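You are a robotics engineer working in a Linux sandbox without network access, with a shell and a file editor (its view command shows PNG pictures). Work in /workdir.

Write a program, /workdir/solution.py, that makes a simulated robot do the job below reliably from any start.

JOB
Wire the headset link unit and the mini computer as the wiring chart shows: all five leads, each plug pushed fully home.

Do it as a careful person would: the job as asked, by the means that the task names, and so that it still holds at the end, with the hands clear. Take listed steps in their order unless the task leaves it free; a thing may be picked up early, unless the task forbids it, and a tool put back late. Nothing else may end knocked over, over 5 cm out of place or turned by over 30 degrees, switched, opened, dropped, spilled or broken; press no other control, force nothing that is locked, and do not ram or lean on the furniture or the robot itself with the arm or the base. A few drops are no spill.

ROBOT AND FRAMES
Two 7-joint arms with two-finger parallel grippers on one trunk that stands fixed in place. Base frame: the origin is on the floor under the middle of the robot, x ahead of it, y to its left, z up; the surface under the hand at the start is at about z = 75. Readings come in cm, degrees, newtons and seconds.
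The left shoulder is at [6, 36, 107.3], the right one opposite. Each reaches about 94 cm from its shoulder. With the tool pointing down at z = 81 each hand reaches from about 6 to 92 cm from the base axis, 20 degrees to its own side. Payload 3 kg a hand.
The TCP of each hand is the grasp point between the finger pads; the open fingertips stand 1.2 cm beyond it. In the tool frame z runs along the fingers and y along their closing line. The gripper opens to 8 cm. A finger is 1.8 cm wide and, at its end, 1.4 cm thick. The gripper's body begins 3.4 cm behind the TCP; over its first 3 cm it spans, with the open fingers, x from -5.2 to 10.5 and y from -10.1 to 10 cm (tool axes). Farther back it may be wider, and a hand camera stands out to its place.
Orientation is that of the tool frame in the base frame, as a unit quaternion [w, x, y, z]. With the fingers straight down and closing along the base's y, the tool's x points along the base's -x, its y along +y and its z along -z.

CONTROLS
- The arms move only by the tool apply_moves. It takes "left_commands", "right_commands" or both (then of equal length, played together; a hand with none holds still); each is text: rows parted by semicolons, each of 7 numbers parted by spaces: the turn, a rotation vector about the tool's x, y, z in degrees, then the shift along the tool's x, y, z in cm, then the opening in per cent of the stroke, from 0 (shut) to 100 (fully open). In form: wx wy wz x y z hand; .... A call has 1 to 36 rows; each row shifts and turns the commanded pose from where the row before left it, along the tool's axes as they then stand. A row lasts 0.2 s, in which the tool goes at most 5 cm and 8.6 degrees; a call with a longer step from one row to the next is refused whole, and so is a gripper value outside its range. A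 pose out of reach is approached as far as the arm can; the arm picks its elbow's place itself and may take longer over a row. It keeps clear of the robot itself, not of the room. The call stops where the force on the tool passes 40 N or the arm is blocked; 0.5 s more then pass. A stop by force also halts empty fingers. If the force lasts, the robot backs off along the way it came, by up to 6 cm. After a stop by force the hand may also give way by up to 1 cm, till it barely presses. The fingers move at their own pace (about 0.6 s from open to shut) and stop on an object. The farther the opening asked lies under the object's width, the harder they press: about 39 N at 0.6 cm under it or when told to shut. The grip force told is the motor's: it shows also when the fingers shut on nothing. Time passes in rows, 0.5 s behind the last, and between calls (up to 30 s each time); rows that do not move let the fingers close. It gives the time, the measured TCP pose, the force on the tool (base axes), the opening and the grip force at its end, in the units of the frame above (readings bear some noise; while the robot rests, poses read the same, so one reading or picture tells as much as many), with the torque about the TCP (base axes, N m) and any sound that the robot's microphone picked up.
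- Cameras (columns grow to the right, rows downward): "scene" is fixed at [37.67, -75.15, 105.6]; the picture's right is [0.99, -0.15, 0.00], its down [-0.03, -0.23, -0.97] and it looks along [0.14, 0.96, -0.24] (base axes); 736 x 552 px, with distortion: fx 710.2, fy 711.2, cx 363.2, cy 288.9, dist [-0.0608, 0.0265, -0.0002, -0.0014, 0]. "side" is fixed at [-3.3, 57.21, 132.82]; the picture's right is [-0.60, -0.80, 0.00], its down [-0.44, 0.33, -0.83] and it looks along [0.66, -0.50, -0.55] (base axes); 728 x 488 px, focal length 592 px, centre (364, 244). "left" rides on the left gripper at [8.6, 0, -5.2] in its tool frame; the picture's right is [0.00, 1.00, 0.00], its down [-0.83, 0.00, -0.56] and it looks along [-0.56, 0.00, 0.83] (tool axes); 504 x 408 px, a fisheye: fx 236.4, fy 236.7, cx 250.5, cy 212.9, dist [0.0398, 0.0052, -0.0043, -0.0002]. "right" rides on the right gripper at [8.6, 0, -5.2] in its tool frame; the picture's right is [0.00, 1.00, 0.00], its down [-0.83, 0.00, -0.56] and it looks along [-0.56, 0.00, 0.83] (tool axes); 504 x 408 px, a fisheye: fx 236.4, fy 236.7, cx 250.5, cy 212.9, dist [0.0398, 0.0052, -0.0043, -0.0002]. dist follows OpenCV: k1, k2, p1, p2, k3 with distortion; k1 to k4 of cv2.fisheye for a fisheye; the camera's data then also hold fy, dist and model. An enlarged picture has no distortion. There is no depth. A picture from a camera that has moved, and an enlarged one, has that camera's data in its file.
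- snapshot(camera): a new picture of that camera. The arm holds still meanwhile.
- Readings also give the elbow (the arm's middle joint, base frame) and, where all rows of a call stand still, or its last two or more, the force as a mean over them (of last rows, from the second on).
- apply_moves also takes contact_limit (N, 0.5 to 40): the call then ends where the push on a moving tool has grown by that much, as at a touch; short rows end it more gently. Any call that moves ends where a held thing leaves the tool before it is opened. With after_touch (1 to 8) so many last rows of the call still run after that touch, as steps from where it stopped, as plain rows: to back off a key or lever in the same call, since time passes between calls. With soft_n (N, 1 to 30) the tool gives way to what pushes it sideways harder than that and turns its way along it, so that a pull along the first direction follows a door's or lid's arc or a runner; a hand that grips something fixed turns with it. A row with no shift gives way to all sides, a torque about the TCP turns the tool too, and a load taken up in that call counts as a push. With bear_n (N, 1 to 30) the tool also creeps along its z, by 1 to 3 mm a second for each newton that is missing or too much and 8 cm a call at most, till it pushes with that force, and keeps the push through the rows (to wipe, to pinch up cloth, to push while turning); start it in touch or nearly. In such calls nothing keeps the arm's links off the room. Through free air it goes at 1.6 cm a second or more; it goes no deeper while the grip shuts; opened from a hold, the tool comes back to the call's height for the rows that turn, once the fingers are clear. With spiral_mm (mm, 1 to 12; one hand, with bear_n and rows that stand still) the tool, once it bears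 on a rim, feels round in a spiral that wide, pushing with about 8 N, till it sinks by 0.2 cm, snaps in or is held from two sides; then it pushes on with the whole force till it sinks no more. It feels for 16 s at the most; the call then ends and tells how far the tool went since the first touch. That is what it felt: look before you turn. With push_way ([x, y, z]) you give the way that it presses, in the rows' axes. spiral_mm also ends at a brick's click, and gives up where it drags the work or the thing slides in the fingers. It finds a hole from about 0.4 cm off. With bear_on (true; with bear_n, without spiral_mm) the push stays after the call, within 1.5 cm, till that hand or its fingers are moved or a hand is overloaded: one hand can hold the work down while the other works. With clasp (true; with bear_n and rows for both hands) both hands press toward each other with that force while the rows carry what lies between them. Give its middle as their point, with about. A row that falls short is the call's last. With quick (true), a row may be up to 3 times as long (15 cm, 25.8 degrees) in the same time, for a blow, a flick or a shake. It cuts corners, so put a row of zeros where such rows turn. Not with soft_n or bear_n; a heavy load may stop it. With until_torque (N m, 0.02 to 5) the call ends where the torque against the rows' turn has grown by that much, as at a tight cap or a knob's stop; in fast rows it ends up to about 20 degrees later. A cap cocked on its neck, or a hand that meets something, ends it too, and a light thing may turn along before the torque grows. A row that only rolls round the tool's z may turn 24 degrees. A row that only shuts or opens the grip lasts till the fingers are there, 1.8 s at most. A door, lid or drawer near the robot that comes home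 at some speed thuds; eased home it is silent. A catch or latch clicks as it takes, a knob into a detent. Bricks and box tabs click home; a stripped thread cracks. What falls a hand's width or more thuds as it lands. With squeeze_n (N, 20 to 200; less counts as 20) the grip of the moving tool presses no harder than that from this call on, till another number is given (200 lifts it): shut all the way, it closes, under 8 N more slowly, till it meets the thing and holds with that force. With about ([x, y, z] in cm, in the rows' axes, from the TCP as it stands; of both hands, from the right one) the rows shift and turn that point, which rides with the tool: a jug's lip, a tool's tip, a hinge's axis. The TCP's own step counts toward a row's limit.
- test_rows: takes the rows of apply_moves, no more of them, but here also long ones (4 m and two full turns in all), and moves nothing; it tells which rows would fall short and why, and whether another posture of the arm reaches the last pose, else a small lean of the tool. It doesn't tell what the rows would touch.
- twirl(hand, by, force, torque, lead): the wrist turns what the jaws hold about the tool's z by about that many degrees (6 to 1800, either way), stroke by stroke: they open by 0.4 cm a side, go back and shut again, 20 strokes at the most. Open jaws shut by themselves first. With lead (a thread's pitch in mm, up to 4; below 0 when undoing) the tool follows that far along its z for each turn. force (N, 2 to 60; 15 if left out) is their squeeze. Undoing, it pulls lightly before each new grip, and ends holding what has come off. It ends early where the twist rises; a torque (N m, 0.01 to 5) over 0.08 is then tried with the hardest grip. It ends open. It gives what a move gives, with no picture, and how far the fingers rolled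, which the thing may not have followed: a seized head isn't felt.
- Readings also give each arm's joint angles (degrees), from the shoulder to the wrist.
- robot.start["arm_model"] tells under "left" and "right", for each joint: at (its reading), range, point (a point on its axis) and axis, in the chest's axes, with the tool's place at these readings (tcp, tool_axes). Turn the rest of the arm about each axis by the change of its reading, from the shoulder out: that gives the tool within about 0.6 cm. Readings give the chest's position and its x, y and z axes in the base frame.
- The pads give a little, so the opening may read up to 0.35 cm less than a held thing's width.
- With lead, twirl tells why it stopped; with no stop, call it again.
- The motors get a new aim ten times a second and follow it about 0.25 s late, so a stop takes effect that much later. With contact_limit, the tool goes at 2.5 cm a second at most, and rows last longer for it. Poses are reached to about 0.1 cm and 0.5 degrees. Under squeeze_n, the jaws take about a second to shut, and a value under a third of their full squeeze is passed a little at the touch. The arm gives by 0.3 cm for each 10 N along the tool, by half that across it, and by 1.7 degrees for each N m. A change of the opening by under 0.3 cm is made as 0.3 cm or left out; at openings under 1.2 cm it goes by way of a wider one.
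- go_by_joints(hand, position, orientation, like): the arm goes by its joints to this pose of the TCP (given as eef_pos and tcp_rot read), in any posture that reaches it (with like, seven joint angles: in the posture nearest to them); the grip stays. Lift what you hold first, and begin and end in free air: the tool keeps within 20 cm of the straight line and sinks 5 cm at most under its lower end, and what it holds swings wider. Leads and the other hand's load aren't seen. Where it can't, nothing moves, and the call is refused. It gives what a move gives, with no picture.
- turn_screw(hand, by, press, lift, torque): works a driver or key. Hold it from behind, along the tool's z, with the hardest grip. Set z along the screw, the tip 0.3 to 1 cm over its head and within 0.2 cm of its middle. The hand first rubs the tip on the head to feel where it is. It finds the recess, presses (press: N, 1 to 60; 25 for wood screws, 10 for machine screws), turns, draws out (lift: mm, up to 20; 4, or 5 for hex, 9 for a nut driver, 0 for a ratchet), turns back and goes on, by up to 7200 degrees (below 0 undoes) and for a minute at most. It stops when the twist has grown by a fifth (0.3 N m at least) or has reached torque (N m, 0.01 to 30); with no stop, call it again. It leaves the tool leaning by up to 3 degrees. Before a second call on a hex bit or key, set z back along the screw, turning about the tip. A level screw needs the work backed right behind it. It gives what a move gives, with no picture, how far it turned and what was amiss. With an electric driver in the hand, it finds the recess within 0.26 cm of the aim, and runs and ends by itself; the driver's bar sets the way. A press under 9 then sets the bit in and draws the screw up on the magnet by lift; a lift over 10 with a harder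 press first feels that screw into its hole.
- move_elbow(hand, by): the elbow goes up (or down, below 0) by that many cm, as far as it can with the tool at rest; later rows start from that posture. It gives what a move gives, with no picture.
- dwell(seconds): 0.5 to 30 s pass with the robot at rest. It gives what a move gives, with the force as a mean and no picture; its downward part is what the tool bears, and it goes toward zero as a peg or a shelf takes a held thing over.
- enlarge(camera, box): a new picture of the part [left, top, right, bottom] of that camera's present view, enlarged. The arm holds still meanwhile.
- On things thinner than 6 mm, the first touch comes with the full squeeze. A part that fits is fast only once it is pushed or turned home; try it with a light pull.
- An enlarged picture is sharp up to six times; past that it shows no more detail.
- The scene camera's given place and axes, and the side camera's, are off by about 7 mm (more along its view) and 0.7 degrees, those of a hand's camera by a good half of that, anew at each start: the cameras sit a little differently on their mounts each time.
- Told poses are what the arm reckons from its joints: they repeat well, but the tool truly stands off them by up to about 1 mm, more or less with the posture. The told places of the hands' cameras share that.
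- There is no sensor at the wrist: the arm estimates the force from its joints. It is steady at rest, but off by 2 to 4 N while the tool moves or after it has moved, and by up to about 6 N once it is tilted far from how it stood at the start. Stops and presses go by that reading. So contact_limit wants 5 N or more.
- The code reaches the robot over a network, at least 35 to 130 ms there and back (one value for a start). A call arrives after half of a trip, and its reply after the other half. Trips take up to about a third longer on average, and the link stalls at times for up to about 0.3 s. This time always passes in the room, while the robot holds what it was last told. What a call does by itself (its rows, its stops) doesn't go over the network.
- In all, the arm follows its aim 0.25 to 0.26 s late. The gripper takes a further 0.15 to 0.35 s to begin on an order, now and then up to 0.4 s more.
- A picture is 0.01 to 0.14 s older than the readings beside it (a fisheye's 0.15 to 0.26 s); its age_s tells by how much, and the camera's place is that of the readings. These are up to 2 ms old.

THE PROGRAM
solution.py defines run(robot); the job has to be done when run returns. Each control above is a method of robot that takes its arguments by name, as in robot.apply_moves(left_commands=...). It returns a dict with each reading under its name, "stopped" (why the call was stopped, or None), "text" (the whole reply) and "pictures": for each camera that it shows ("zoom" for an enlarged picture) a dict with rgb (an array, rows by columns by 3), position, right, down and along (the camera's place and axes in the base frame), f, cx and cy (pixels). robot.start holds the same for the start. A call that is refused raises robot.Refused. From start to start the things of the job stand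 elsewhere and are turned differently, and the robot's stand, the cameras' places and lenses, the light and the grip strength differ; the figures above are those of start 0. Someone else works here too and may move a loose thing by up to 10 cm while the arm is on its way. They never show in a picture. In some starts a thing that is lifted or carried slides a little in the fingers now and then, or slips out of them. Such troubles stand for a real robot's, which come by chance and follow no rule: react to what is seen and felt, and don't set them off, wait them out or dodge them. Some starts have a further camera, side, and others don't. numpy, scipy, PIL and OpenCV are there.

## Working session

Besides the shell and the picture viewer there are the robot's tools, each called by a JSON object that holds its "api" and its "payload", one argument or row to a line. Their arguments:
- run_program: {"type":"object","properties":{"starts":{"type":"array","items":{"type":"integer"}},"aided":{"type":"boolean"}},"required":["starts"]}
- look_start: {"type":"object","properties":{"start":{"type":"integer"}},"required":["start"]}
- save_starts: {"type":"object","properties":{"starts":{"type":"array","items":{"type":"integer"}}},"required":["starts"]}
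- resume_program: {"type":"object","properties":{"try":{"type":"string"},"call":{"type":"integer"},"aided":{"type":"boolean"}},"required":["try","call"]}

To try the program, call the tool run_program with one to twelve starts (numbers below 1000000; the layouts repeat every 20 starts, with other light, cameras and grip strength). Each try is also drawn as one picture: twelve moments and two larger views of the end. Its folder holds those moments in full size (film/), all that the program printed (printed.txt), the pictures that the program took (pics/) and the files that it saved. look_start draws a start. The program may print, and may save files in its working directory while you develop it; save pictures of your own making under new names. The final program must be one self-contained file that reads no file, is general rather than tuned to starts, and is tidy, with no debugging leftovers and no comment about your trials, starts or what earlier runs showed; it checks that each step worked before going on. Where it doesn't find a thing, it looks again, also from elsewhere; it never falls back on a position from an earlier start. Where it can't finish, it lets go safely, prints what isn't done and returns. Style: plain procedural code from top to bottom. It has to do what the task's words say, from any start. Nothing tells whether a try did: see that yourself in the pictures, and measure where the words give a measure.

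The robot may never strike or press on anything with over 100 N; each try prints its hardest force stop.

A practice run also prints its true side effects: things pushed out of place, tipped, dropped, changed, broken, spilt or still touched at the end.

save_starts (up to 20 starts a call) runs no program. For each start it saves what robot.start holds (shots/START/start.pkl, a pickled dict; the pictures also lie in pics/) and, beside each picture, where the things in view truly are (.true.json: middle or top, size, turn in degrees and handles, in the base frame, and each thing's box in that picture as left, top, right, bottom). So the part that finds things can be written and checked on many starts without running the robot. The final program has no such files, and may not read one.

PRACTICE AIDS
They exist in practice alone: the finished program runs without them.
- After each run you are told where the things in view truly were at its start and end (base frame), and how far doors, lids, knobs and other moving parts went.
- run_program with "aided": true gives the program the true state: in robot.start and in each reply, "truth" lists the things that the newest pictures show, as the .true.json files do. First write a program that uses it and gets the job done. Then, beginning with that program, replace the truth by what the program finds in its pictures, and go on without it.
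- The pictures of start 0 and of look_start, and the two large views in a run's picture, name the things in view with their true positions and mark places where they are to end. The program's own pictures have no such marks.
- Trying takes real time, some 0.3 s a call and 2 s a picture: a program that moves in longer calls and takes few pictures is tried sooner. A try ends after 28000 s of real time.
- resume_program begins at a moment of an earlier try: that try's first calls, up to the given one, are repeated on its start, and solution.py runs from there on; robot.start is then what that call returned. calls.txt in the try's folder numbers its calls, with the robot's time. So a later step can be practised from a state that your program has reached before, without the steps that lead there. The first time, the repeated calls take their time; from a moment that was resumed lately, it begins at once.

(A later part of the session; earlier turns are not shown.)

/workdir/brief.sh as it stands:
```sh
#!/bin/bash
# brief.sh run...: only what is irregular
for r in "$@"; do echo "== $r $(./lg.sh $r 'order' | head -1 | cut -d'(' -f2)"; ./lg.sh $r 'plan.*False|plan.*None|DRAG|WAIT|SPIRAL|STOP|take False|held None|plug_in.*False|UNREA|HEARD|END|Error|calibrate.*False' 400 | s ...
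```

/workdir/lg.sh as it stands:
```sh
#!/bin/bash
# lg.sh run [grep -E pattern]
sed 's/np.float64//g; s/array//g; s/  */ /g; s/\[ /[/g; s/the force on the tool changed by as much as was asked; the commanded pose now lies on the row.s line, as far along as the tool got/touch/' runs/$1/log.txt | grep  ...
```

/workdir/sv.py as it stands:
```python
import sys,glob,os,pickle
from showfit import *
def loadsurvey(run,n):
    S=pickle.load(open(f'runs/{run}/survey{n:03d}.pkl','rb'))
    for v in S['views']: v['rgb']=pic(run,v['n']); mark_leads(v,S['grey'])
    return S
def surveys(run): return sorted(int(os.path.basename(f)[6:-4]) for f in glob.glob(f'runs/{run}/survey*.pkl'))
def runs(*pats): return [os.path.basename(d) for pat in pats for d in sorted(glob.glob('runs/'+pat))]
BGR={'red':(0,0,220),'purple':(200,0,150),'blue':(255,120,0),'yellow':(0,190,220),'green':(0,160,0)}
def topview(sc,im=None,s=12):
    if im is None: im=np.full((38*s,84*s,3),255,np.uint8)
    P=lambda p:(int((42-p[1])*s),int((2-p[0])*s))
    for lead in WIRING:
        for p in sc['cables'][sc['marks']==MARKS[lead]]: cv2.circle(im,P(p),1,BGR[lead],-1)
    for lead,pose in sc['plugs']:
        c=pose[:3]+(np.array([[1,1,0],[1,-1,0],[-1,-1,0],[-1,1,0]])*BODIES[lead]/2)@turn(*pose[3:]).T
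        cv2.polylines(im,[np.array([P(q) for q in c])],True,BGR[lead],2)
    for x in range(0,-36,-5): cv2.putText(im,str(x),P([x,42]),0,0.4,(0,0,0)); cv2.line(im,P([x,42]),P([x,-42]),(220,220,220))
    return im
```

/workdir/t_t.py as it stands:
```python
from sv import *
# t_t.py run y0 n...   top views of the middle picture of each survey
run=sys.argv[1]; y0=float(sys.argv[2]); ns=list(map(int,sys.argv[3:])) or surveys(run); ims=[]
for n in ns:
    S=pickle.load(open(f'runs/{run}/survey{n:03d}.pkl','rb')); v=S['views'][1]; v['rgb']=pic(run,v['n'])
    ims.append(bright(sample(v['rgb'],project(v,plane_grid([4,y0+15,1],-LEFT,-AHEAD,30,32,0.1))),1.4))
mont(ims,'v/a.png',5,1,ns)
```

View /workdir/v/a.png

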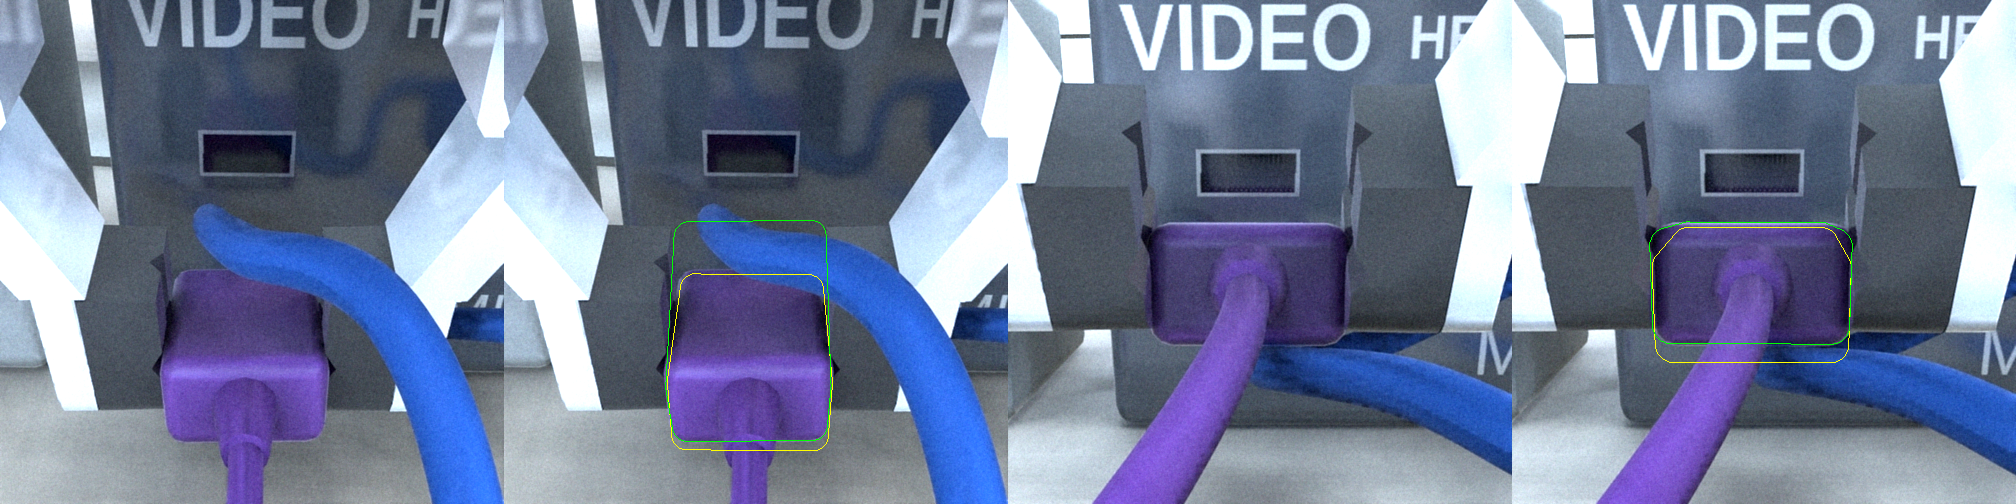

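```bash
cd /workdir && ls runs/017_start59/survey*; python3 t_t.py 017_start59 8 194 222 240 257 274 290 318; ./lg.sh 017_start59 '#(19[0-9]|2[0-9][0-9]|3[01][0-9]) ' 150 | grep -v -E 'near|socket|survey'
```

```text
runs/017_start59/survey030.pkl
runs/017_start59/survey059.pkl
runs/017_start59/survey066.pkl
runs/017_start59/survey094.pkl
runs/017_start59/survey122.pkl
runs/017_start59/survey128.pkl
runs/017_start59/survey158.pkl
runs/017_start59/survey186.pkl
runs/017_start59/survey194.pkl
runs/017_start59/survey222.pkl
runs/017_start59/survey240.pkl
runs/017_start59/survey257.pkl
runs/017_start59/survey274.pkl
runs/017_start59/survey290.pkl
runs/017_start59/survey318.pkl
runs/017_start59/survey327.pkl
runs/017_start59/survey356.pkl
runs/017_start59/survey388.pkl
runs/017_start59/survey394.pkl
runs/017_start59/survey426.pkl
runs/017_start59/survey458.pkl
runs/017_start59/survey489.pkl
runs/017_start59/survey510.pkl
 246.3 #194 state blue in [] [-7.6 4.8 0.5 32.3 -2.8 -4.6] [-4.3 -0.4 0.6 32.2 -1.2 1.8] todo ['link DATA', 'computer HEADSET']
 246.3 #195 plan link DATA (([-8.7, 4.2, 1.6, 32.3, 18. , 0. ]), (3.4), (1.06), False)
 246.3 #196 plan computer HEADSET (([-4.7, -0.5, 1.6, 6.2, 18. , 0. ]), (4.6), (0.62), True)
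 256.9 #202 take True [0.03 -0.04 -0.05] 1.72 1.8 -94 -70 126 96 65 37 13
 259.7 #204 held [-0.19 -0.02 0.12 0.01 -1.28 0.16]
 267.8 #213 push 0.52:4 0.04:11 0.16:13 0.14:14 0.34:12* 0.02:21 F [-1. -1. -0.] -96 -66 124 97 65 37 3
 267.8 #213 plug_in computer HEADSET True
 283.0 #222 state blue in [0.13] [-5.3 5.5 0.6 8.2 3.9 0.7] todo ['link DATA']
 283.0 #223 plan link DATA (([-6.1, 5.4, 1.6, 8.2, 18. , 0. ]), (3.4), (-2.34), False)
 283.0 #224 DRAG blue behind 6.5 score 3.4 [-11.6 5.4 -15.2] [-5.4 -0.8 -20. ] from [-5.3 5.5 8.2] to [-11.1 2.5 -11.8]
 294.2 #229 take True [0.02 -0.09 -0.02] 0.24 0.37 -95 -57 129 109 62 48 -16
 314.2 #240 state blue in [0.14] [-6.6 5.4 0.6 14.3 -0.7 0.3] todo ['link DATA']
 314.2 #241 plan link DATA (([-8.1, 5. , 1.6, 14.3, 29. , 0. ]), (2.3), (-1.96), False)
 314.2 #242 DRAG blue behind 3.5 score 3.9 [-9.9 4.5 13.7] [-5.3 -1.4 -20. ] from [-6.6 5.4 14.3] to [-11.8 2.8 -5.7]
 326.1 #247 take True [0.08 0.06 -0.01] 0.24 0.37 -95 -61 126 104 64 52 12
 344.7 #257 state blue in [0.15] [-6.6 5.7 0.5 21. -2.5 2.8] todo ['link DATA']
 344.7 #258 plan link DATA (([-7.9, 5. , 1.6, 34. , 29. , 0. ]), (2.8), (-1.86), False)
 344.7 #259 DRAG blue behind 4.5 score 3.9 [-10.7 4.2 16. ] [-5.1 -2. -20. ] from [-6.6 5.7 21. ] to [-11.5 2.2 1. ]
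 356.0 #264 take True [0.01 0.01 0.06] 0.24 0.37 -94 -61 126 105 65 52 15
 374.5 #274 state blue in [0.17] [-6.2 4.6 0.5 8.3 1.5 -3.2] todo ['link DATA']
 374.5 #275 plan link DATA (([-7.6, 4.4, 1.6, 8.3, 24. , 0. ]), (2.3), (-1.73), False)
 384.7 #281 take False [0.02 -0.07 0.29] 0.22 1.8 -89 -64 129 110 68 23 10
 400.4 #290 state blue in [0.11] [-4.8 5.6 0.6 5.3 2.9 7.1] todo ['link DATA']
 400.4 #291 plan link DATA (([-5.6, 5.5, 1.6, 5.3, 18. , 0. ]), (3.4), (-2.34), False)
 410.9 #297 take True [-0.01 0.04 -0.04] 1.72 1.8 -96 -63 130 106 66 29 3
 414.0 #299 held [-0.01 -0.02 0.01 -0.03 -1.73 0.03]
 422.8 #309 push 0.62:4 0.13:9 0.14:12 0.11:18 0.35:14* 0.11:19 0.00:25 F [-6. -2. 2.] -102 -56 130 111 70 27 -15
 422.8 #309 plug_in link DATA True
 438.2 #318 state blue in [0.08 0.14] todo []
 438.2 #318 order ('yellow', 'green') 0
```

View /workdir/v/a.png

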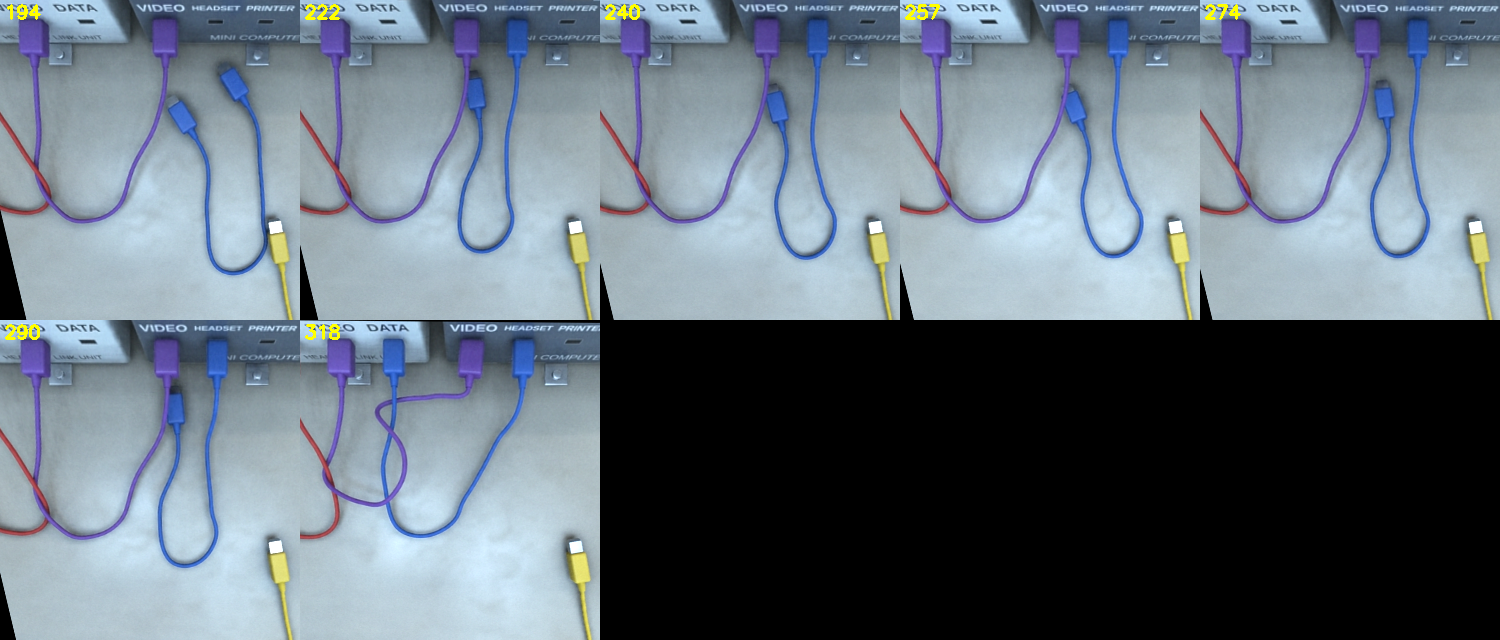

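{"api": "run_program", "payload": {
  "starts": [35,237,256,236,241,249,253,219,213,218,211,247]
}}

```text
start 35: the program ran to its end; ended at 561 s after 420 calls; force stops 0; side effects: none; picture: runs/021_start35/film.png
truly, at the start (base frame, cm): red lead middle [38.1, 19.6, 75.3]; red plug middle [45.2, 28.3, 75.6], turned -56.0 degrees; red plug middle [48.7, 23.2, 75.6], turned -55.0 degrees; purple lead middle [33.9, 13.8, 75.4]; purple plug middle [45.1, 15.4, 75.6], turned -99.0 degrees; purple plug middle [44.0, 9.3, 75.6], turned -94.0 degrees; blue lead middle [39.6, -6.9, 75.3]; blue plug middle [49.0, -0.8, 75.5], turned -73.0 degrees; blue plug middle [50.8, -6.8, 75.5], turned -74.0 degrees; yellow lead middle [30.3, -13.5, 75.6]; yellow plug middle [38.4, -5.8, 75.7], turned -63.0 degrees; yellow plug middle [41.6, -11.0, 75.7], turned -65.0 degrees; green lead middle [27.9, -18.8, 75.2]; green plug middle [39.3, -21.5, 75.6], turned -118.0 degrees; green plug middle [35.8, -26.8, 75.6], turned -119.0 degrees; sorter panel middle [51.0, -47.7, 81.1], turned 0.0 degrees
truly, at the end (base frame, cm): red lead middle [44.4, 27.1, 77.2]; red plug middle [55.0, 31.5, 79.2], turned -90.0 degrees; red plug middle [55.0, 22.6, 79.2], turned -90.0 degrees; purple lead middle [44.6, 12.2, 77.2]; purple plug middle [54.9, 18.0, 79.2], turned -90.0 degrees; purple plug middle [54.9, 6.5, 79.2], turned -90.0 degrees; blue lead middle [44.7, 6.4, 77.3]; blue plug middle [54.9, 13.3, 79.2], turned -87.0 degrees; blue plug middle [54.9, 2.1, 79.2], turned -90.0 degrees; yellow lead middle [44.6, -12.1, 77.1]; yellow plug middle [55.1, -6.7, 79.2], turned -90.0 degrees; yellow plug middle [55.1, -18.0, 79.2], turned -90.0 degrees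; green lead middle [45.4, -20.9, 77.5]; green plug middle [55.2, -11.1, 79.2], turned -90.0 degrees; green plug middle [55.2, -30.8, 79.2], turned -90.0 degrees; sorter panel middle [51.0, -47.7, 81.1], turned 0.0 degrees
All five leads are plugged home.

start 237: the program ran to its end; ended at 544 s after 402 calls; force stops 0; side effects: none; picture: runs/021_start237/film.png
truly, at the start (base frame, cm): red lead middle [42.2, 30.3, 75.3]; red plug middle [53.4, 30.8, 75.6], turned -103.0 degrees; red plug middle [52.0, 24.8, 75.6], turned -103.0 degrees; purple lead middle [32.7, 20.8, 75.2]; purple plug middle [43.8, 19.6, 75.6], turned -112.0 degrees; purple plug middle [41.5, 13.8, 75.6], turned -112.0 degrees; blue lead middle [38.1, 4.2, 75.3]; blue plug middle [48.9, 7.2, 75.5], turned -91.0 degrees; blue plug middle [48.9, 1.0, 75.5], turned -91.0 degrees; yellow lead middle [40.2, -9.3, 75.3]; yellow plug middle [51.6, -9.3, 75.7], turned -106.0 degrees; yellow plug middle [50.0, -15.2, 75.7], turned -106.0 degrees; green lead middle [44.7, -22.8, 75.3]; green plug middle [56.1, -23.3, 75.6], turned -108.0 degrees; green plug middle [54.2, -29.2, 75.6], turned -108.0 degrees; wiring chart middle [81.0, 4.5, 92.8], turned -93.0 degrees
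truly, at the end (base frame, cm): red lead middle [49.4, 27.0, 77.2]; red plug middle [60.0, 31.5, 79.2], turned -90.0 degrees; red plug middle [60.0, 22.6, 79.2], turned -90.0 degrees; purple lead middle [49.5, 12.2, 77.3]; purple plug middle [59.9, 18.0, 79.2], turned -89.0 degrees; purple plug middle [59.9, 6.5, 79.2], turned -90.0 degrees; blue lead middle [49.6, 7.8, 77.2]; blue plug middle [59.9, 13.4, 79.2], turned -90.0 degrees; blue plug middle [59.9, 2.1, 79.2], turned -90.0 degrees; yellow lead middle [49.5, -12.4, 77.1]; yellow plug middle [60.1, -6.7, 79.2], turned -90.0 degrees; yellow plug middle [60.1, -18.0, 79.2], turned -90.0 degrees; green lead middle [50.4, -20.9, 77.5]; green plug middle [60.2, -11.1, 79.2], turned -90.0 degrees; green plug middle [60.2, -30.8, 79.2], turned -90.0 degrees; sorter panel middle [56.0, -47.7, 81.1], turned 0.0 degrees
All five leads are plugged home.

start 256: the program ran to its end; ended at 558 s after 425 calls; force stops 0; side effects: none; picture: runs/021_start256/film.png
truly, at the start (base frame, cm): red lead middle [39.2, 26.2, 75.3]; red plug middle [49.8, 22.6, 75.6], turned -125.0 degrees; red plug middle [46.3, 17.5, 75.6], turned -125.0 degrees; purple lead middle [43.8, 14.0, 75.3]; purple plug middle [54.6, 10.9, 75.6], turned -122.0 degrees; purple plug middle [51.2, 5.6, 75.6], turned -123.0 degrees; blue lead middle [47.6, 1.9, 75.2]; blue plug middle [59.1, 3.8, 75.5], turned -110.0 degrees; blue plug middle [57.0, -2.1, 75.5], turned -110.0 degrees; yellow lead middle [52.3, -11.8, 75.3]; yellow plug middle [63.0, -15.7, 75.7], turned -125.0 degrees; yellow plug middle [59.4, -20.7, 75.7], turned -125.0 degrees; green lead middle [42.0, -37.1, 75.3]; green plug middle [49.2, -28.3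, 75.6], turned -55.0 degrees; green plug middle [52.8, -33.3, 75.6], turned -55.0 degrees; sorter panel middle [61.0, -52.6, 81.1], turned 0.0 degrees
truly, at the end (base frame, cm): red lead middle [54.3, 22.1, 77.2]; red plug middle [64.8, 26.5, 79.2], turned -90.0 degrees; red plug middle [65.0, 17.6, 79.2], turned -90.0 degrees; purple lead middle [54.5, 7.2, 77.2]; purple plug middle [64.9, 13.0, 79.2], turned -90.0 degrees; purple plug middle [64.9, 1.5, 79.2], turned -90.0 degrees; blue lead middle [55.0, 1.0, 77.2]; blue plug middle [64.9, 8.4, 79.2], turned -90.0 degrees; blue plug middle [64.9, -2.9, 79.2], turned -90.0 degrees; yellow lead middle [54.6, -17.3, 77.1]; yellow plug middle [65.1, -11.7, 79.2], turned -90.0 degrees; yellow plug middle [65.1, -23.0, 79.2], turned -90.0 degrees; green lead middle [55.4, -25.9, 77.5]; green plug middle [65.2, -16.1, 79.2], turned -90.0 degrees; green plug middle [65.2, -35.8, 79.2], turned -90.0 degrees; sorter panel middle [61.0, -52.6, 81.1], turned 0.0 degrees
All five leads are plugged home.

start 236: the program ran to its end; ended at 552 s after 422 calls; force stops 0; side effects: none; picture: runs/021_start236/film.png
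truly, at the start (base frame, cm): red lead middle [39.2, 26.2, 75.3]; red plug middle [49.8, 22.6, 75.6], turned -125.0 degrees; red plug middle [46.3, 17.5, 75.6], turned -125.0 degrees; purple lead middle [43.8, 14.0, 75.3]; purple plug middle [54.6, 10.9, 75.6], turned -122.0 degrees; purple plug middle [51.2, 5.6, 75.6], turned -123.0 degrees; blue lead middle [47.6, 1.9, 75.2]; blue plug middle [59.1, 3.8, 75.5], turned -110.0 degrees; blue plug middle [57.0, -2.1, 75.5], turned -110.0 degrees; yellow lead middle [52.3, -11.8, 75.3]; yellow plug middle [63.0, -15.7, 75.7], turned -125.0 degrees; yellow plug middle [59.4, -20.7, 75.7], turned -125.0 degrees; green lead middle [42.0, -37.1, 75.3]; green plug middle [49.2, -28.3, 75.6], turned -55.0 degrees; green plug middle [52.8, -33.3, 75.6], turned -55.0 degrees; wiring chart middle [87.9, 0.1, 92.8], turned -83.0 degrees
truly, at the end (base frame, cm): red lead middle [54.4, 22.2, 77.2]; red plug middle [65.0, 26.5, 79.2], turned -90.0 degrees; red plug middle [65.0, 17.6, 79.2], turned -90.0 degrees; purple lead middle [54.5, 7.2, 77.3]; purple plug middle [64.9, 13.0, 79.2], turned -90.0 degrees; purple plug middle [64.9, 1.5, 79.2], turned -90.0 degrees; blue lead middle [55.0, 1.0, 77.2]; blue plug middle [64.9, 8.4, 79.2], turned -90.0 degrees; blue plug middle [64.9, -2.9, 79.2], turned -90.0 degrees; yellow lead middle [54.6, -17.3, 77.1]; yellow plug middle [65.2, -11.7, 79.2], turned -90.0 degrees; yellow plug middle [65.2, -23.0, 79.2], turned -90.0 degrees; green lead middle [55.4, -25.9, 77.5]; green plug middle [65.2, -16.1, 79.2], turned -90.0 degrees; green plug middle [65.2, -35.8, 79.2], turned -90.0 degrees; sorter panel middle [61.0, -52.6, 81.1], turned 0.0 degrees
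All five leads are plugged home.

start 241: the program ran to its end; ended at 663 s after 487 calls; force stops 0; side effects: none; picture: runs/021_start241/film.png
truly, at the start (base frame, cm): red lead middle [49.7, 19.6, 75.3]; red plug middle [59.1, 25.8, 75.6], turned -73.0 degrees; red plug middle [60.9, 19.9, 75.6], turned -73.0 degrees; purple lead middle [44.5, 9.9, 75.3]; purple plug middle [54.7, 14.6, 75.6], turned -81.0 degrees; purple plug middle [55.6, 8.5, 75.6], turned -81.0 degrees; blue lead middle [50.9, -7.9, 75.3]; blue plug middle [58.7, 0.2, 75.5], turned -60.0 degrees; blue plug middle [61.8, -5.1, 75.5], turned -60.0 degrees; yellow lead middle [53.0, -19.5, 75.3]; yellow plug middle [60.4, -11.6, 75.7], turned -60.0 degrees; yellow plug middle [63.5, -16.9, 75.7], turned -60.0 degrees; green lead middle [35.4, -19.3, 75.1]; green plug middle [46.3, -16.0, 75.6], turned -89.0 degrees; green plug middle [46.5, -22.2, 75.6], turned -89.0 degrees; wiring chart middle [86.6, -2.1, 92.8], turned -95.0 degrees
truly, at the end (base frame, cm): red lead middle [54.4, 22.0, 77.2]; red plug middle [65.0, 26.5, 79.2], turned -90.0 degrees; red plug middle [65.0, 17.6, 79.2], turned -90.0 degrees; purple lead middle [54.5, 7.3, 77.2]; purple plug middle [64.9, 13.0, 79.2], turned -90.0 degrees; purple plug middle [64.9, 1.5, 79.2], turned -90.0 degrees; blue lead middle [54.5, 2.9, 77.4]; blue plug middle [64.9, 8.4, 79.2], turned -90.0 degrees; blue plug middle [64.9, -2.9, 79.2], turned -90.0 degrees; yellow lead middle [55.0, -17.3, 77.0]; yellow plug middle [65.1, -11.7, 79.2], turned -90.0 degrees; yellow plug middle [65.1, -23.0, 79.2], turned -90.0 degrees; green lead middle [55.4, -25.9, 77.3]; green plug middle [65.2, -16.1, 79.2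], turned -90.0 degrees; green plug middle [65.2, -35.8, 79.2], turned -90.0 degrees; sorter panel middle [61.0, -52.7, 81.1], turned 0.0 degrees
All five leads are plugged home.

start 249: the program ran to its end; ended at 555 s after 407 calls; force stops 0; side effects: none; picture: runs/021_start249/film.png
truly, at the start (base frame, cm): red lead middle [34.9, 25.1, 75.3]; red plug middle [46.1, 26.1, 75.6], turned -101.0 degrees; red plug middle [44.9, 20.0, 75.6], turned -101.0 degrees; purple lead middle [42.1, 7.1, 75.3]; purple plug middle [51.3, 13.6, 75.6], turned -71.0 degrees; purple plug middle [53.3, 7.8, 75.6], turned -71.0 degrees; blue lead middle [41.3, -7.4, 75.3]; blue plug middle [50.1, -0.4, 75.5], turned -68.0 degrees; blue plug middle [52.5, -6.1, 75.5], turned -68.0 degrees; yellow lead middle [37.6, -19.5, 75.4]; yellow plug middle [48.1, -14.1, 75.7], turned -76.0 degrees; yellow plug middle [48.5, -20.0, 75.8], turned -75.0 degrees; green lead middle [40.4, -25.3, 75.4]; green plug middle [51.8, -25.3, 75.6], turned -105.0 degrees; green plug middle [50.3, -31.1, 75.6], turned -107.0 degrees; wiring chart middle [83.1, -0.9, 92.8], turned -84.0 degrees
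truly, at the end (base frame, cm): red lead middle [49.4, 22.0, 77.2]; red plug middle [60.0, 26.5, 79.2], turned -90.0 degrees; red plug middle [60.0, 17.6, 79.2], turned -90.0 degrees; purple lead middle [49.6, 7.2, 77.2]; purple plug middle [59.9, 13.0, 79.2], turned -90.0 degrees; purple plug middle [59.9, 1.5, 79.2], turned -90.0 degrees; blue lead middle [49.5, 2.8, 77.4]; blue plug middle [59.9, 8.4, 79.2], turned -90.0 degrees; blue plug middle [59.9, -2.9, 79.2], turned -90.0 degrees; yellow lead middle [49.6, -17.3, 77.1]; yellow plug middle [60.1, -11.7, 79.2], turned -90.0 degrees; yellow plug middle [60.2, -23.0, 79.2], turned -90.0 degrees; green lead middle [50.4, -25.9, 77.4]; green plug middle [60.2, -16.1, 79.2], turned -90.0 degrees; green plug middle [60.2, -35.8, 79.2], turned -90.0 degrees; sorter panel middle [56.0, -52.6, 81.1], turned 0.0 degrees
All five leads are plugged home.

start 253: the program ran to its end; ended at 582 s after 439 calls; force stops 0; side effects: none; picture: runs/021_start253/film.png
truly, at the start (base frame, cm): red lead middle [41.5, 39.7, 75.2]; red plug middle [52.4, 36.9, 75.6], turned -120.0 degrees; red plug middle [49.2, 31.5, 75.6], turned -120.0 degrees; purple lead middle [44.8, 15.6, 75.2]; purple plug middle [55.3, 19.7, 75.6], turned -85.0 degrees; purple plug middle [55.7, 13.6, 75.6], turned -88.0 degrees; blue lead middle [52.0, 15.0, 75.5]; blue plug middle [64.0, 15.1, 75.5], turned -103.0 degrees; blue plug middle [60.8, 9.2, 75.5], turned -102.0 degrees; yellow lead middle [51.4, 4.3, 75.3]; yellow plug middle [62.7, 2.8, 75.7], turned -113.0 degrees; yellow plug middle [60.2, -2.9, 75.7], turned -113.0 degrees; green lead middle [42.8, -15.5, 75.2]; green plug middle [53.1, -10.4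, 75.6], turned -79.0 degrees; green plug middle [54.3, -16.5, 75.6], turned -79.0 degrees; sorter panel middle [66.0, -37.6, 81.1], turned 0.0 degrees
truly, at the end (base frame, cm): red lead middle [59.4, 37.2, 77.3]; red plug middle [70.0, 41.5, 79.2], turned -90.0 degrees; red plug middle [69.9, 32.6, 79.3], turned -90.0 degrees; purple lead middle [59.5, 22.2, 77.3]; purple plug middle [69.9, 28.0, 79.2], turned -90.0 degrees; purple plug middle [69.9, 16.5, 79.2], turned -90.0 degrees; blue lead middle [59.5, 17.8, 77.2]; blue plug middle [69.9, 23.4, 79.2], turned -90.0 degrees; blue plug middle [69.9, 12.1, 79.2], turned -91.0 degrees; yellow lead middle [59.5, -2.3, 77.1]; yellow plug middle [70.1, 3.3, 79.2], turned -90.0 degrees; yellow plug middle [70.1, -7.9, 79.2], turned -90.0 degrees; green lead middle [60.4, -10.9, 77.5]; green plug middle [70.2, -1.1, 79.2], turned -90.0 degrees; green plug middle [70.2, -20.8, 79.2], turned -90.0 degrees; sorter panel middle [66.0, -37.6, 81.1], turned 0.0 degrees
All five leads are plugged home.

start 219: the program ran to its end; ended at 726 s after 518 calls; force stops 1, the hardest at 43 N; side effects: none; picture: runs/021_start219/film.png
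truly, at the start (base frame, cm): red lead middle [41.7, 17.6, 75.3]; red plug middle [48.1, 26.4, 75.6], turned -52.0 degrees; red plug middle [52.6, 21.7, 75.7], turned -60.0 degrees; purple lead middle [43.5, 14.9, 75.5]; purple plug middle [54.6, 13.3, 75.6], turned -115.0 degrees; purple plug middle [52.0, 7.6, 75.6], turned -114.0 degrees; blue lead middle [50.3, -5.1, 75.3]; blue plug middle [58.8, 0.3, 75.5], turned -57.0 degrees; blue plug middle [62.1, -4.9, 75.5], turned -57.0 degrees; yellow lead middle [35.7, -14.3, 75.1]; yellow plug middle [45.9, -9.3, 75.7], turned -80.0 degrees; yellow plug middle [47.0, -15.4, 75.7], turned -80.0 degrees; green lead middle [46.8, -36.1, 75.3]; green plug middle [55.1, -28.1, 75.6], turned -62.0 degrees; green plug middle [58.0, -33.6, 75.6], turned -62.0 degrees; sorter panel middle [61.0, -52.6, 81.1], turned 0.0 degrees
truly, at the end (base frame, cm): red lead middle [54.7, 20.4, 77.2]; red plug middle [65.0, 26.5, 79.2], turned -89.0 degrees; red plug middle [64.9, 17.6, 79.2], turned -89.0 degrees; purple lead middle [58.2, 10.1, 79.0]; purple plug middle [64.9, 13.0, 79.2], turned -90.0 degrees; purple plug middle [64.9, 1.6, 79.1], turned -92.0 degrees; blue lead middle [55.3, 5.5, 77.1]; blue plug middle [64.9, 8.4, 79.2], turned -90.0 degrees; blue plug middle [64.9, -2.9, 79.2], turned -90.0 degrees; yellow lead middle [54.5, -17.4, 77.1]; yellow plug middle [65.1, -11.7, 79.2], turned -90.0 degrees; yellow plug middle [65.2, -23.0, 79.2], turned -90.0 degrees; green lead middle [55.4, -25.9, 77.5]; green plug middle [65.2, -16.1, 79.2], turned -90.0 degrees; green plug middle [65.2, -35.8, 79.2], turned -90.0 degrees; sorter panel middle [61.0, -52.6, 81.1], turned 0.0 degrees
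All five leads are plugged home.

start 213: the program ran to its end; ended at 586 s after 435 calls; force stops 0; side effects: none; picture: runs/021_start213/film.png
truly, at the start (base frame, cm): red lead middle [41.5, 39.6, 75.2]; red plug middle [52.4, 36.9, 75.6], turned -120.0 degrees; red plug middle [49.3, 31.5, 75.6], turned -120.0 degrees; purple lead middle [44.8, 15.6, 75.2]; purple plug middle [55.3, 19.7, 75.6], turned -85.0 degrees; purple plug middle [55.7, 13.6, 75.6], turned -88.0 degrees; blue lead middle [52.0, 15.0, 75.5]; blue plug middle [64.0, 15.1, 75.5], turned -103.0 degrees; blue plug middle [60.8, 9.2, 75.5], turned -102.0 degrees; yellow lead middle [51.4, 4.3, 75.3]; yellow plug middle [62.7, 2.7, 75.7], turned -114.0 degrees; yellow plug middle [60.2, -2.9, 75.7], turned -114.0 degrees; green lead middle [42.8, -15.5, 75.2]; green plug middle [53.1, -10.4, 75.6], turned -79.0 degrees; green plug middle [54.3, -16.5, 75.6], turned -79.0 degrees; sorter panel middle [66.0, -37.7, 81.1], turned 0.0 degrees
truly, at the end (base frame, cm): red lead middle [59.4, 37.1, 77.2]; red plug middle [70.0, 41.5, 79.2], turned -90.0 degrees; red plug middle [70.0, 32.6, 79.2], turned -90.0 degrees; purple lead middle [59.5, 22.2, 77.2]; purple plug middle [69.9, 28.0, 79.1], turned -90.0 degrees; purple plug middle [69.9, 16.5, 79.2], turned -90.0 degrees; blue lead middle [59.6, 17.8, 77.0]; blue plug middle [69.9, 23.4, 79.1], turned -90.0 degrees; blue plug middle [69.9, 12.1, 79.2], turned -90.0 degrees; yellow lead middle [59.5, -2.4, 77.1]; yellow plug middle [70.1, 3.3, 79.2], turned -90.0 degrees; yellow plug middle [70.1, -8.0, 79.2], turned -90.0 degrees; green lead middle [60.4, -10.9, 77.5]; green plug middle [70.2, -1.1,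 79.2], turned -90.0 degrees; green plug middle [70.2, -20.8, 79.2], turned -90.0 degrees; sorter panel middle [66.0, -37.7, 81.1], turned 0.0 degrees
All five leads are plugged home.

start 218: the program ran to its end; ended at 537 s after 406 calls; force stops 0; side effects: none; picture: runs/021_start218/film.png
truly, at the start (base frame, cm): red lead middle [36.9, 34.3, 75.3]; red plug middle [48.1, 33.4, 75.6], turned -111.0 degrees; red plug middle [46.0, 27.6, 75.6], turned -111.0 degrees; purple lead middle [27.5, 12.4, 75.2]; purple plug middle [36.1, 19.5, 75.6], turned -67.0 degrees; purple plug middle [38.6, 13.8, 75.6], turned -67.0 degrees; blue lead middle [34.9, -0.6, 75.3]; blue plug middle [44.9, 4.6, 75.5], turned -79.0 degrees; blue plug middle [46.1, -1.5, 75.5], turned -79.0 degrees; yellow lead middle [35.4, -12.5, 75.3]; yellow plug middle [44.2, -7.7, 75.7], turned -61.0 degrees; yellow plug middle [47.3, -13.1, 75.7], turned -61.0 degrees; green lead middle [26.6, -17.4, 75.2]; green plug middle [38.0, -18.5, 75.6], turned -111.0 degrees; green plug middle [35.8, -24.3, 75.6], turned -111.0 degrees; sorter panel middle [51.0, -47.6, 81.1], turned 0.0 degrees
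truly, at the end (base frame, cm): red lead middle [44.4, 27.0, 77.2]; red plug middle [55.0, 31.5, 79.2], turned -90.0 degrees; red plug middle [55.0, 22.6, 79.2], turned -90.0 degrees; purple lead middle [44.5, 12.2, 77.3]; purple plug middle [54.9, 18.0, 79.2], turned -90.0 degrees; purple plug middle [54.9, 6.5, 79.2], turned -90.0 degrees; blue lead middle [44.5, 7.7, 77.2]; blue plug middle [54.9, 13.4, 79.2], turned -89.0 degrees; blue plug middle [54.9, 2.1, 79.2], turned -90.0 degrees; yellow lead middle [45.0, -10.1, 77.1]; yellow plug middle [55.1, -6.7, 79.2], turned -90.0 degrees; yellow plug middle [55.2, -18.0, 79.2], turned -90.0 degrees; green lead middle [45.4, -20.8, 77.3]; green plug middle [55.2, -11.1, 79.2], turned -90.0 degrees; green plug middle [55.2, -30.8, 79.2], turned -90.0 degrees; sorter panel middle [51.0, -47.6, 81.1], turned 0.0 degrees
All five leads are plugged home.

start 211: the program ran to its end; ended at 560 s after 415 calls; force stops 0; side effects: none; picture: runs/021_start211/film.png
truly, at the start (base frame, cm): red lead middle [44.8, 22.4, 75.3]; red plug middle [55.3, 26.5, 75.6], turned -84.0 degrees; red plug middle [55.9, 20.3, 75.6], turned -84.0 degrees; purple lead middle [40.1, 6.1, 75.3]; purple plug middle [50.1, 11.3, 75.6], turned -78.0 degrees; purple plug middle [51.3, 5.3, 75.6], turned -78.0 degrees; blue lead middle [48.1, -4.8, 75.3]; blue plug middle [58.7, -1.1, 75.5], turned -87.0 degrees; blue plug middle [59.0, -7.3, 75.5], turned -87.0 degrees; yellow lead middle [45.3, -19.1, 75.3]; yellow plug middle [55.0, -13.2, 75.7], turned -74.0 degrees; yellow plug middle [56.7, -19.1, 75.7], turned -74.0 degrees; green lead middle [44.7, -31.1, 75.3]; green plug middle [54.2, -24.7, 75.6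], turned -72.0 degrees; green plug middle [56.1, -30.6, 75.6], turned -72.0 degrees; sorter panel middle [61.0, -52.6, 81.1], turned 0.0 degrees
truly, at the end (base frame, cm): red lead middle [54.4, 22.0, 77.2]; red plug middle [65.0, 26.5, 79.2], turned -90.0 degrees; red plug middle [65.0, 17.6, 79.2], turned -90.0 degrees; purple lead middle [54.6, 7.4, 77.2]; purple plug middle [64.9, 13.0, 79.2], turned -90.0 degrees; purple plug middle [64.9, 1.5, 79.2], turned -90.0 degrees; blue lead middle [54.5, 2.7, 77.3]; blue plug middle [64.9, 8.4, 79.2], turned -90.0 degrees; blue plug middle [64.9, -2.9, 79.2], turned -91.0 degrees; yellow lead middle [54.5, -17.3, 77.1]; yellow plug middle [65.1, -11.7, 79.2], turned -90.0 degrees; yellow plug middle [65.1, -22.9, 79.2], turned -90.0 degrees; green lead middle [55.4, -25.9, 77.5]; green plug middle [65.2, -16.1, 79.2], turned -90.0 degrees; green plug middle [65.2, -35.8, 79.2], turned -90.0 degrees; sorter panel middle [61.0, -52.6, 81.1], turned 0.0 degrees
All five leads are plugged home.

start 247: the program ran to its end; ended at 651 s after 483 calls; force stops 0; side effects: none; picture: runs/021_start247/film.png
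truly, at the start (base frame, cm): red lead middle [43.3, 21.6, 75.3]; red plug middle [52.7, 27.8, 75.6], turned -72.0 degrees; red plug middle [54.6, 21.9, 75.6], turned -72.0 degrees; purple lead middle [39.6, 2.5, 75.2]; purple plug middle [50.7, 4.1, 75.6], turned -98.0 degrees; purple plug middle [49.9, -2.1, 75.6], turned -98.0 degrees; blue lead middle [48.5, -1.6, 75.3]; blue plug middle [58.1, 4.8, 75.5], turned -80.0 degrees; blue plug middle [59.2, -1.3, 75.5], turned -80.0 degrees; yellow lead middle [50.3, -18.3, 75.3]; yellow plug middle [58.7, -10.6, 75.7], turned -64.0 degrees; yellow plug middle [61.5, -16.1, 75.7], turned -65.0 degrees; green lead middle [46.3, -26.6, 75.4]; green plug middle [57.5, -25.8, 75.6], turned -97.0 degrees; green plug middle [57.0, -28.0, 75.6], turned -86.0 degrees; sorter panel middle [61.0, -52.6, 81.1], turned 0.0 degrees
truly, at the end (base frame, cm): red lead middle [54.4, 22.1, 77.2]; red plug middle [64.9, 26.5, 79.2], turned -90.0 degrees; red plug middle [65.0, 17.6, 79.2], turned -90.0 degrees; purple lead middle [54.5, 7.3, 77.3]; purple plug middle [64.9, 13.0, 79.2], turned -90.0 degrees; purple plug middle [64.9, 1.5, 79.2], turned -90.0 degrees; blue lead middle [54.7, 1.7, 77.2]; blue plug middle [64.9, 8.4, 79.2], turned -90.0 degrees; blue plug middle [64.9, -2.9, 79.2], turned -90.0 degrees; yellow lead middle [54.5, -17.3, 77.1]; yellow plug middle [65.2, -11.7, 79.2], turned -90.0 degrees; yellow plug middle [65.1, -23.0, 79.2], turned -90.0 degrees; green lead middle [55.4, -25.9, 77.5]; green plug middle [65.2, -16.1, 79.2], turned -90.0 degrees; green plug middle [65.2, -35.8, 79.2], turned -90.0 degrees; sorter panel middle [61.0, -52.6, 81.1], turned 0.0 degrees
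All five leads are plugged home.
```

```bash
cd /workdir; ./lg.sh 021_start256 'supply|link POWER|state red| push ' 170 | head -14; echo; ./lg.sh 021_start256 inspect; echo; ./lg.sh 021_start35 'inspect|STOP|DRAG|False' 170; echo; W=190 ./brief.sh 021_start219; ./lg.sh 021_start219 inspect
```

```text
 70.7 #68 state red in [] [-20.2 22. 0.5 -34.2 0.5 -6.8] [-16.7 27.2 0.8 -34.9 3.2 1.4] todo ['supply OUT', 'link POWER']
 107.4 #101 push 0.59:3 0.13:7 0.15:9 0.10:15 0.32:12* 0.13:16 0.01:26 F [0. -3. -3.] -105 -57 127 105 61 44 -9
 146.6 #129 push 0.65:2 0.13:6 0.17:8 0.10:14 0.30:13 0.18:15* 0.01:22 F [2. -3. -4.] -96 -65 125 97 63 37 3
 191.9 #163 push 0.63:2 0.13:5 0.05:9 0.23:13 0.32:11* 0.10:15 0.00:25 F [3. -3. -4.] -99 -61 128 103 64 33 -3
 230.1 #191 push 0.67:-1 0.12:4 0.16:8 0.16:12 0.18:13 0.24:15* 0.01:22 F [7. -7. -6.] -105 -53 130 115 70 27 -20
 252.7 #206 state red in [] [-20.1 22.1 1. -33.5 5.6 -11.1] [-16.7 27.2 0.7 -35.1 3.7 2.1] todo ['supply OUT', 'link POWER']
 252.7 #207 plan supply OUT (([-17.3, 27.6, 1.6, -35.1, 18. , 0. ]), (2.9), (1.2), True)
 266.7 #215 socket supply OUT [-0.02 0.04] width 1.22
 276.3 #226 push 0.60:1 0.28:1 0.14:3 0.16:6 0.11:11 0.24:11 0.18:14* -0.00:21 F [11. -3. -3.] 32 33 -17 128 37 5 -18
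 276.3 #226 plug_in supply OUT True
 297.4 #237 state red in [0.02] [-19.3 21.1 0.7 -83.1 -0.9 -1.2] todo ['link POWER']
 297.4 #238 plan link POWER (([-19.4, 21.9, 1.6, -83.1, 18. , 0. ]), (2.9), (1.2), True)
 314.3 #246 socket link POWER [-0.02 0.04] width 1.23
 323.9 #257 push 0.63:1 0.20:2 0.17:4 0.13:6 0.23:8 0.22:8* 0.07:14 0.00:20 F [-4. 1. -1.] 32 34 -13 124 2 6 21

 534.2 #405 inspect supply OUT [0.11 -0.36]
 535.9 #407 inspect link POWER [-0.06 -0.77]
 537.5 #409 inspect link VIDEO [-0.02 0.22]
 539.4 #411 inspect computer VIDEO [-0.01 -0.48]
 541.1 #413 inspect link DATA [0.01 -0.16]
 543.0 #415 inspect computer HEADSET [0.02 -0.47]
 549.8 #418 inspect computer NETWORK [-0.05 0.23]
 551.7 #420 inspect switch DESK [0.03 0. ]
 553.3 #422 inspect computer SOUND [-0.02 0.31]
 555.6 #424 inspect speaker IN [0.12 -0.37]

 359.3 #283 plan computer NETWORK (([-15. , 5.2, 1.5, 58. , 11.5, 0. ]), (4.0), (-1.56), False)
 359.3 #284 DRAG yellow behind 5.5 score 2.7 [-18.8 1.8 55.2] [0.3 -8. -45. ] from [-14.6 5. 32. ] to [-13.3 -6.9 -13. ]
 537.3 #400 inspect supply OUT [-0.08 0.28]
 538.9 #402 inspect link POWER [-0.07 -0.17]
 540.6 #404 inspect link VIDEO [-0.06 -0.05]
 542.5 #406 inspect computer VIDEO [-0.05 -0.02]
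 544.2 #408 inspect link DATA [0.03 2.81]
 546.1 #410 inspect computer HEADSET [0.03 0.28]
 552.9 #413 inspect computer NETWORK [0.07 0.01]
 554.8 #415 inspect switch DESK [0.13 0.01]
 556.5 #417 inspect computer SOUND [0.08 0.32]
 558.7 #419 inspect speaker IN [0.1 -0.2]

== 021_start219 'purple', 'red', 'blue', 'yellow', 'green') 19
 260.2 #196 plan link DATA -8.8 4.2 1.6 32.  18.  0.  3.4 1.05 False
 300.5 #226 plan link DATA -6.  5.5 1.6 9.4 18.  0.  3.4 -2.35 False
 300.5 #226 DRAG None
 326.9 #247 STOP left  1: FORCE 43 N  -3.01 12.84 5.29 -0.26 28.02 0.72 goal -1.77 13.04 5.17 -0.7 29.07 0.85 F -7.3 0.63 4.6  -97 -59 129 113 81 18 -21
 358.3 #278 plug_in link DATA False
 363.0 #281 STOP left  6: touch -7.51 5.25 5.82 8.97 18.13 0.05 goal -6.03 5.54 1.77 9.37 18. 0.  F -6.7 1.42 1.2  -88 -61 122 111 65 35 9
 377.8 #291 plan link DATA -5.7 5.1 1.6 6.3 18.  0.  2.8 0.74 False
 377.8 #292 DRAG blue behind 3.5 score 3.9 -8. 4.8 3.9 -5.5 -0.6 -20.  from -4.8 5.2 6.3 to -10.4 3.4 -13.7
 408.6 #307 plan link DATA None
 408.6 #308 DRAG blue behind 11.5 score 3.5 -14.1 6.6 -19.1 -7.9 -1.3 0.  from -3.9 5.1 9.4 to -11.8 3.8 9.4
 684.1 #488 STOP right 'right hand OOR: row 1 row 1: joint 6 7 at its end ; short by 3.4 cm and 0.0 degrees' -9.03 -31.33 21.93 -0.56 28.82 0.73 goal -9. -31.41 32. -0.45 28.68 0.65 F -0.6 -
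 725.7 #518 END real 974
  unreachable x1
 700.2 #498 inspect supply OUT [-0.03 0.86]
 702.0 #500 inspect link POWER [-0.03 0.7 ]
 703.9 #502 inspect link VIDEO [-0.02 -0.23]
 705.9 #504 inspect computer VIDEO [0.14 -1.69]
 707.8 #506 inspect link DATA [-0.01 0.28]
 709.8 #508 inspect computer HEADSET [0.02 -0.22]
 716.8 #511 inspect computer NETWORK [0.12 0.52]
 718.8 #513 inspect switch DESK [0.13 0.03]
 720.6 #515 inspect computer SOUND [0.07 0.36]
 723.0 #517 inspect speaker IN [0.09 0.13]
```

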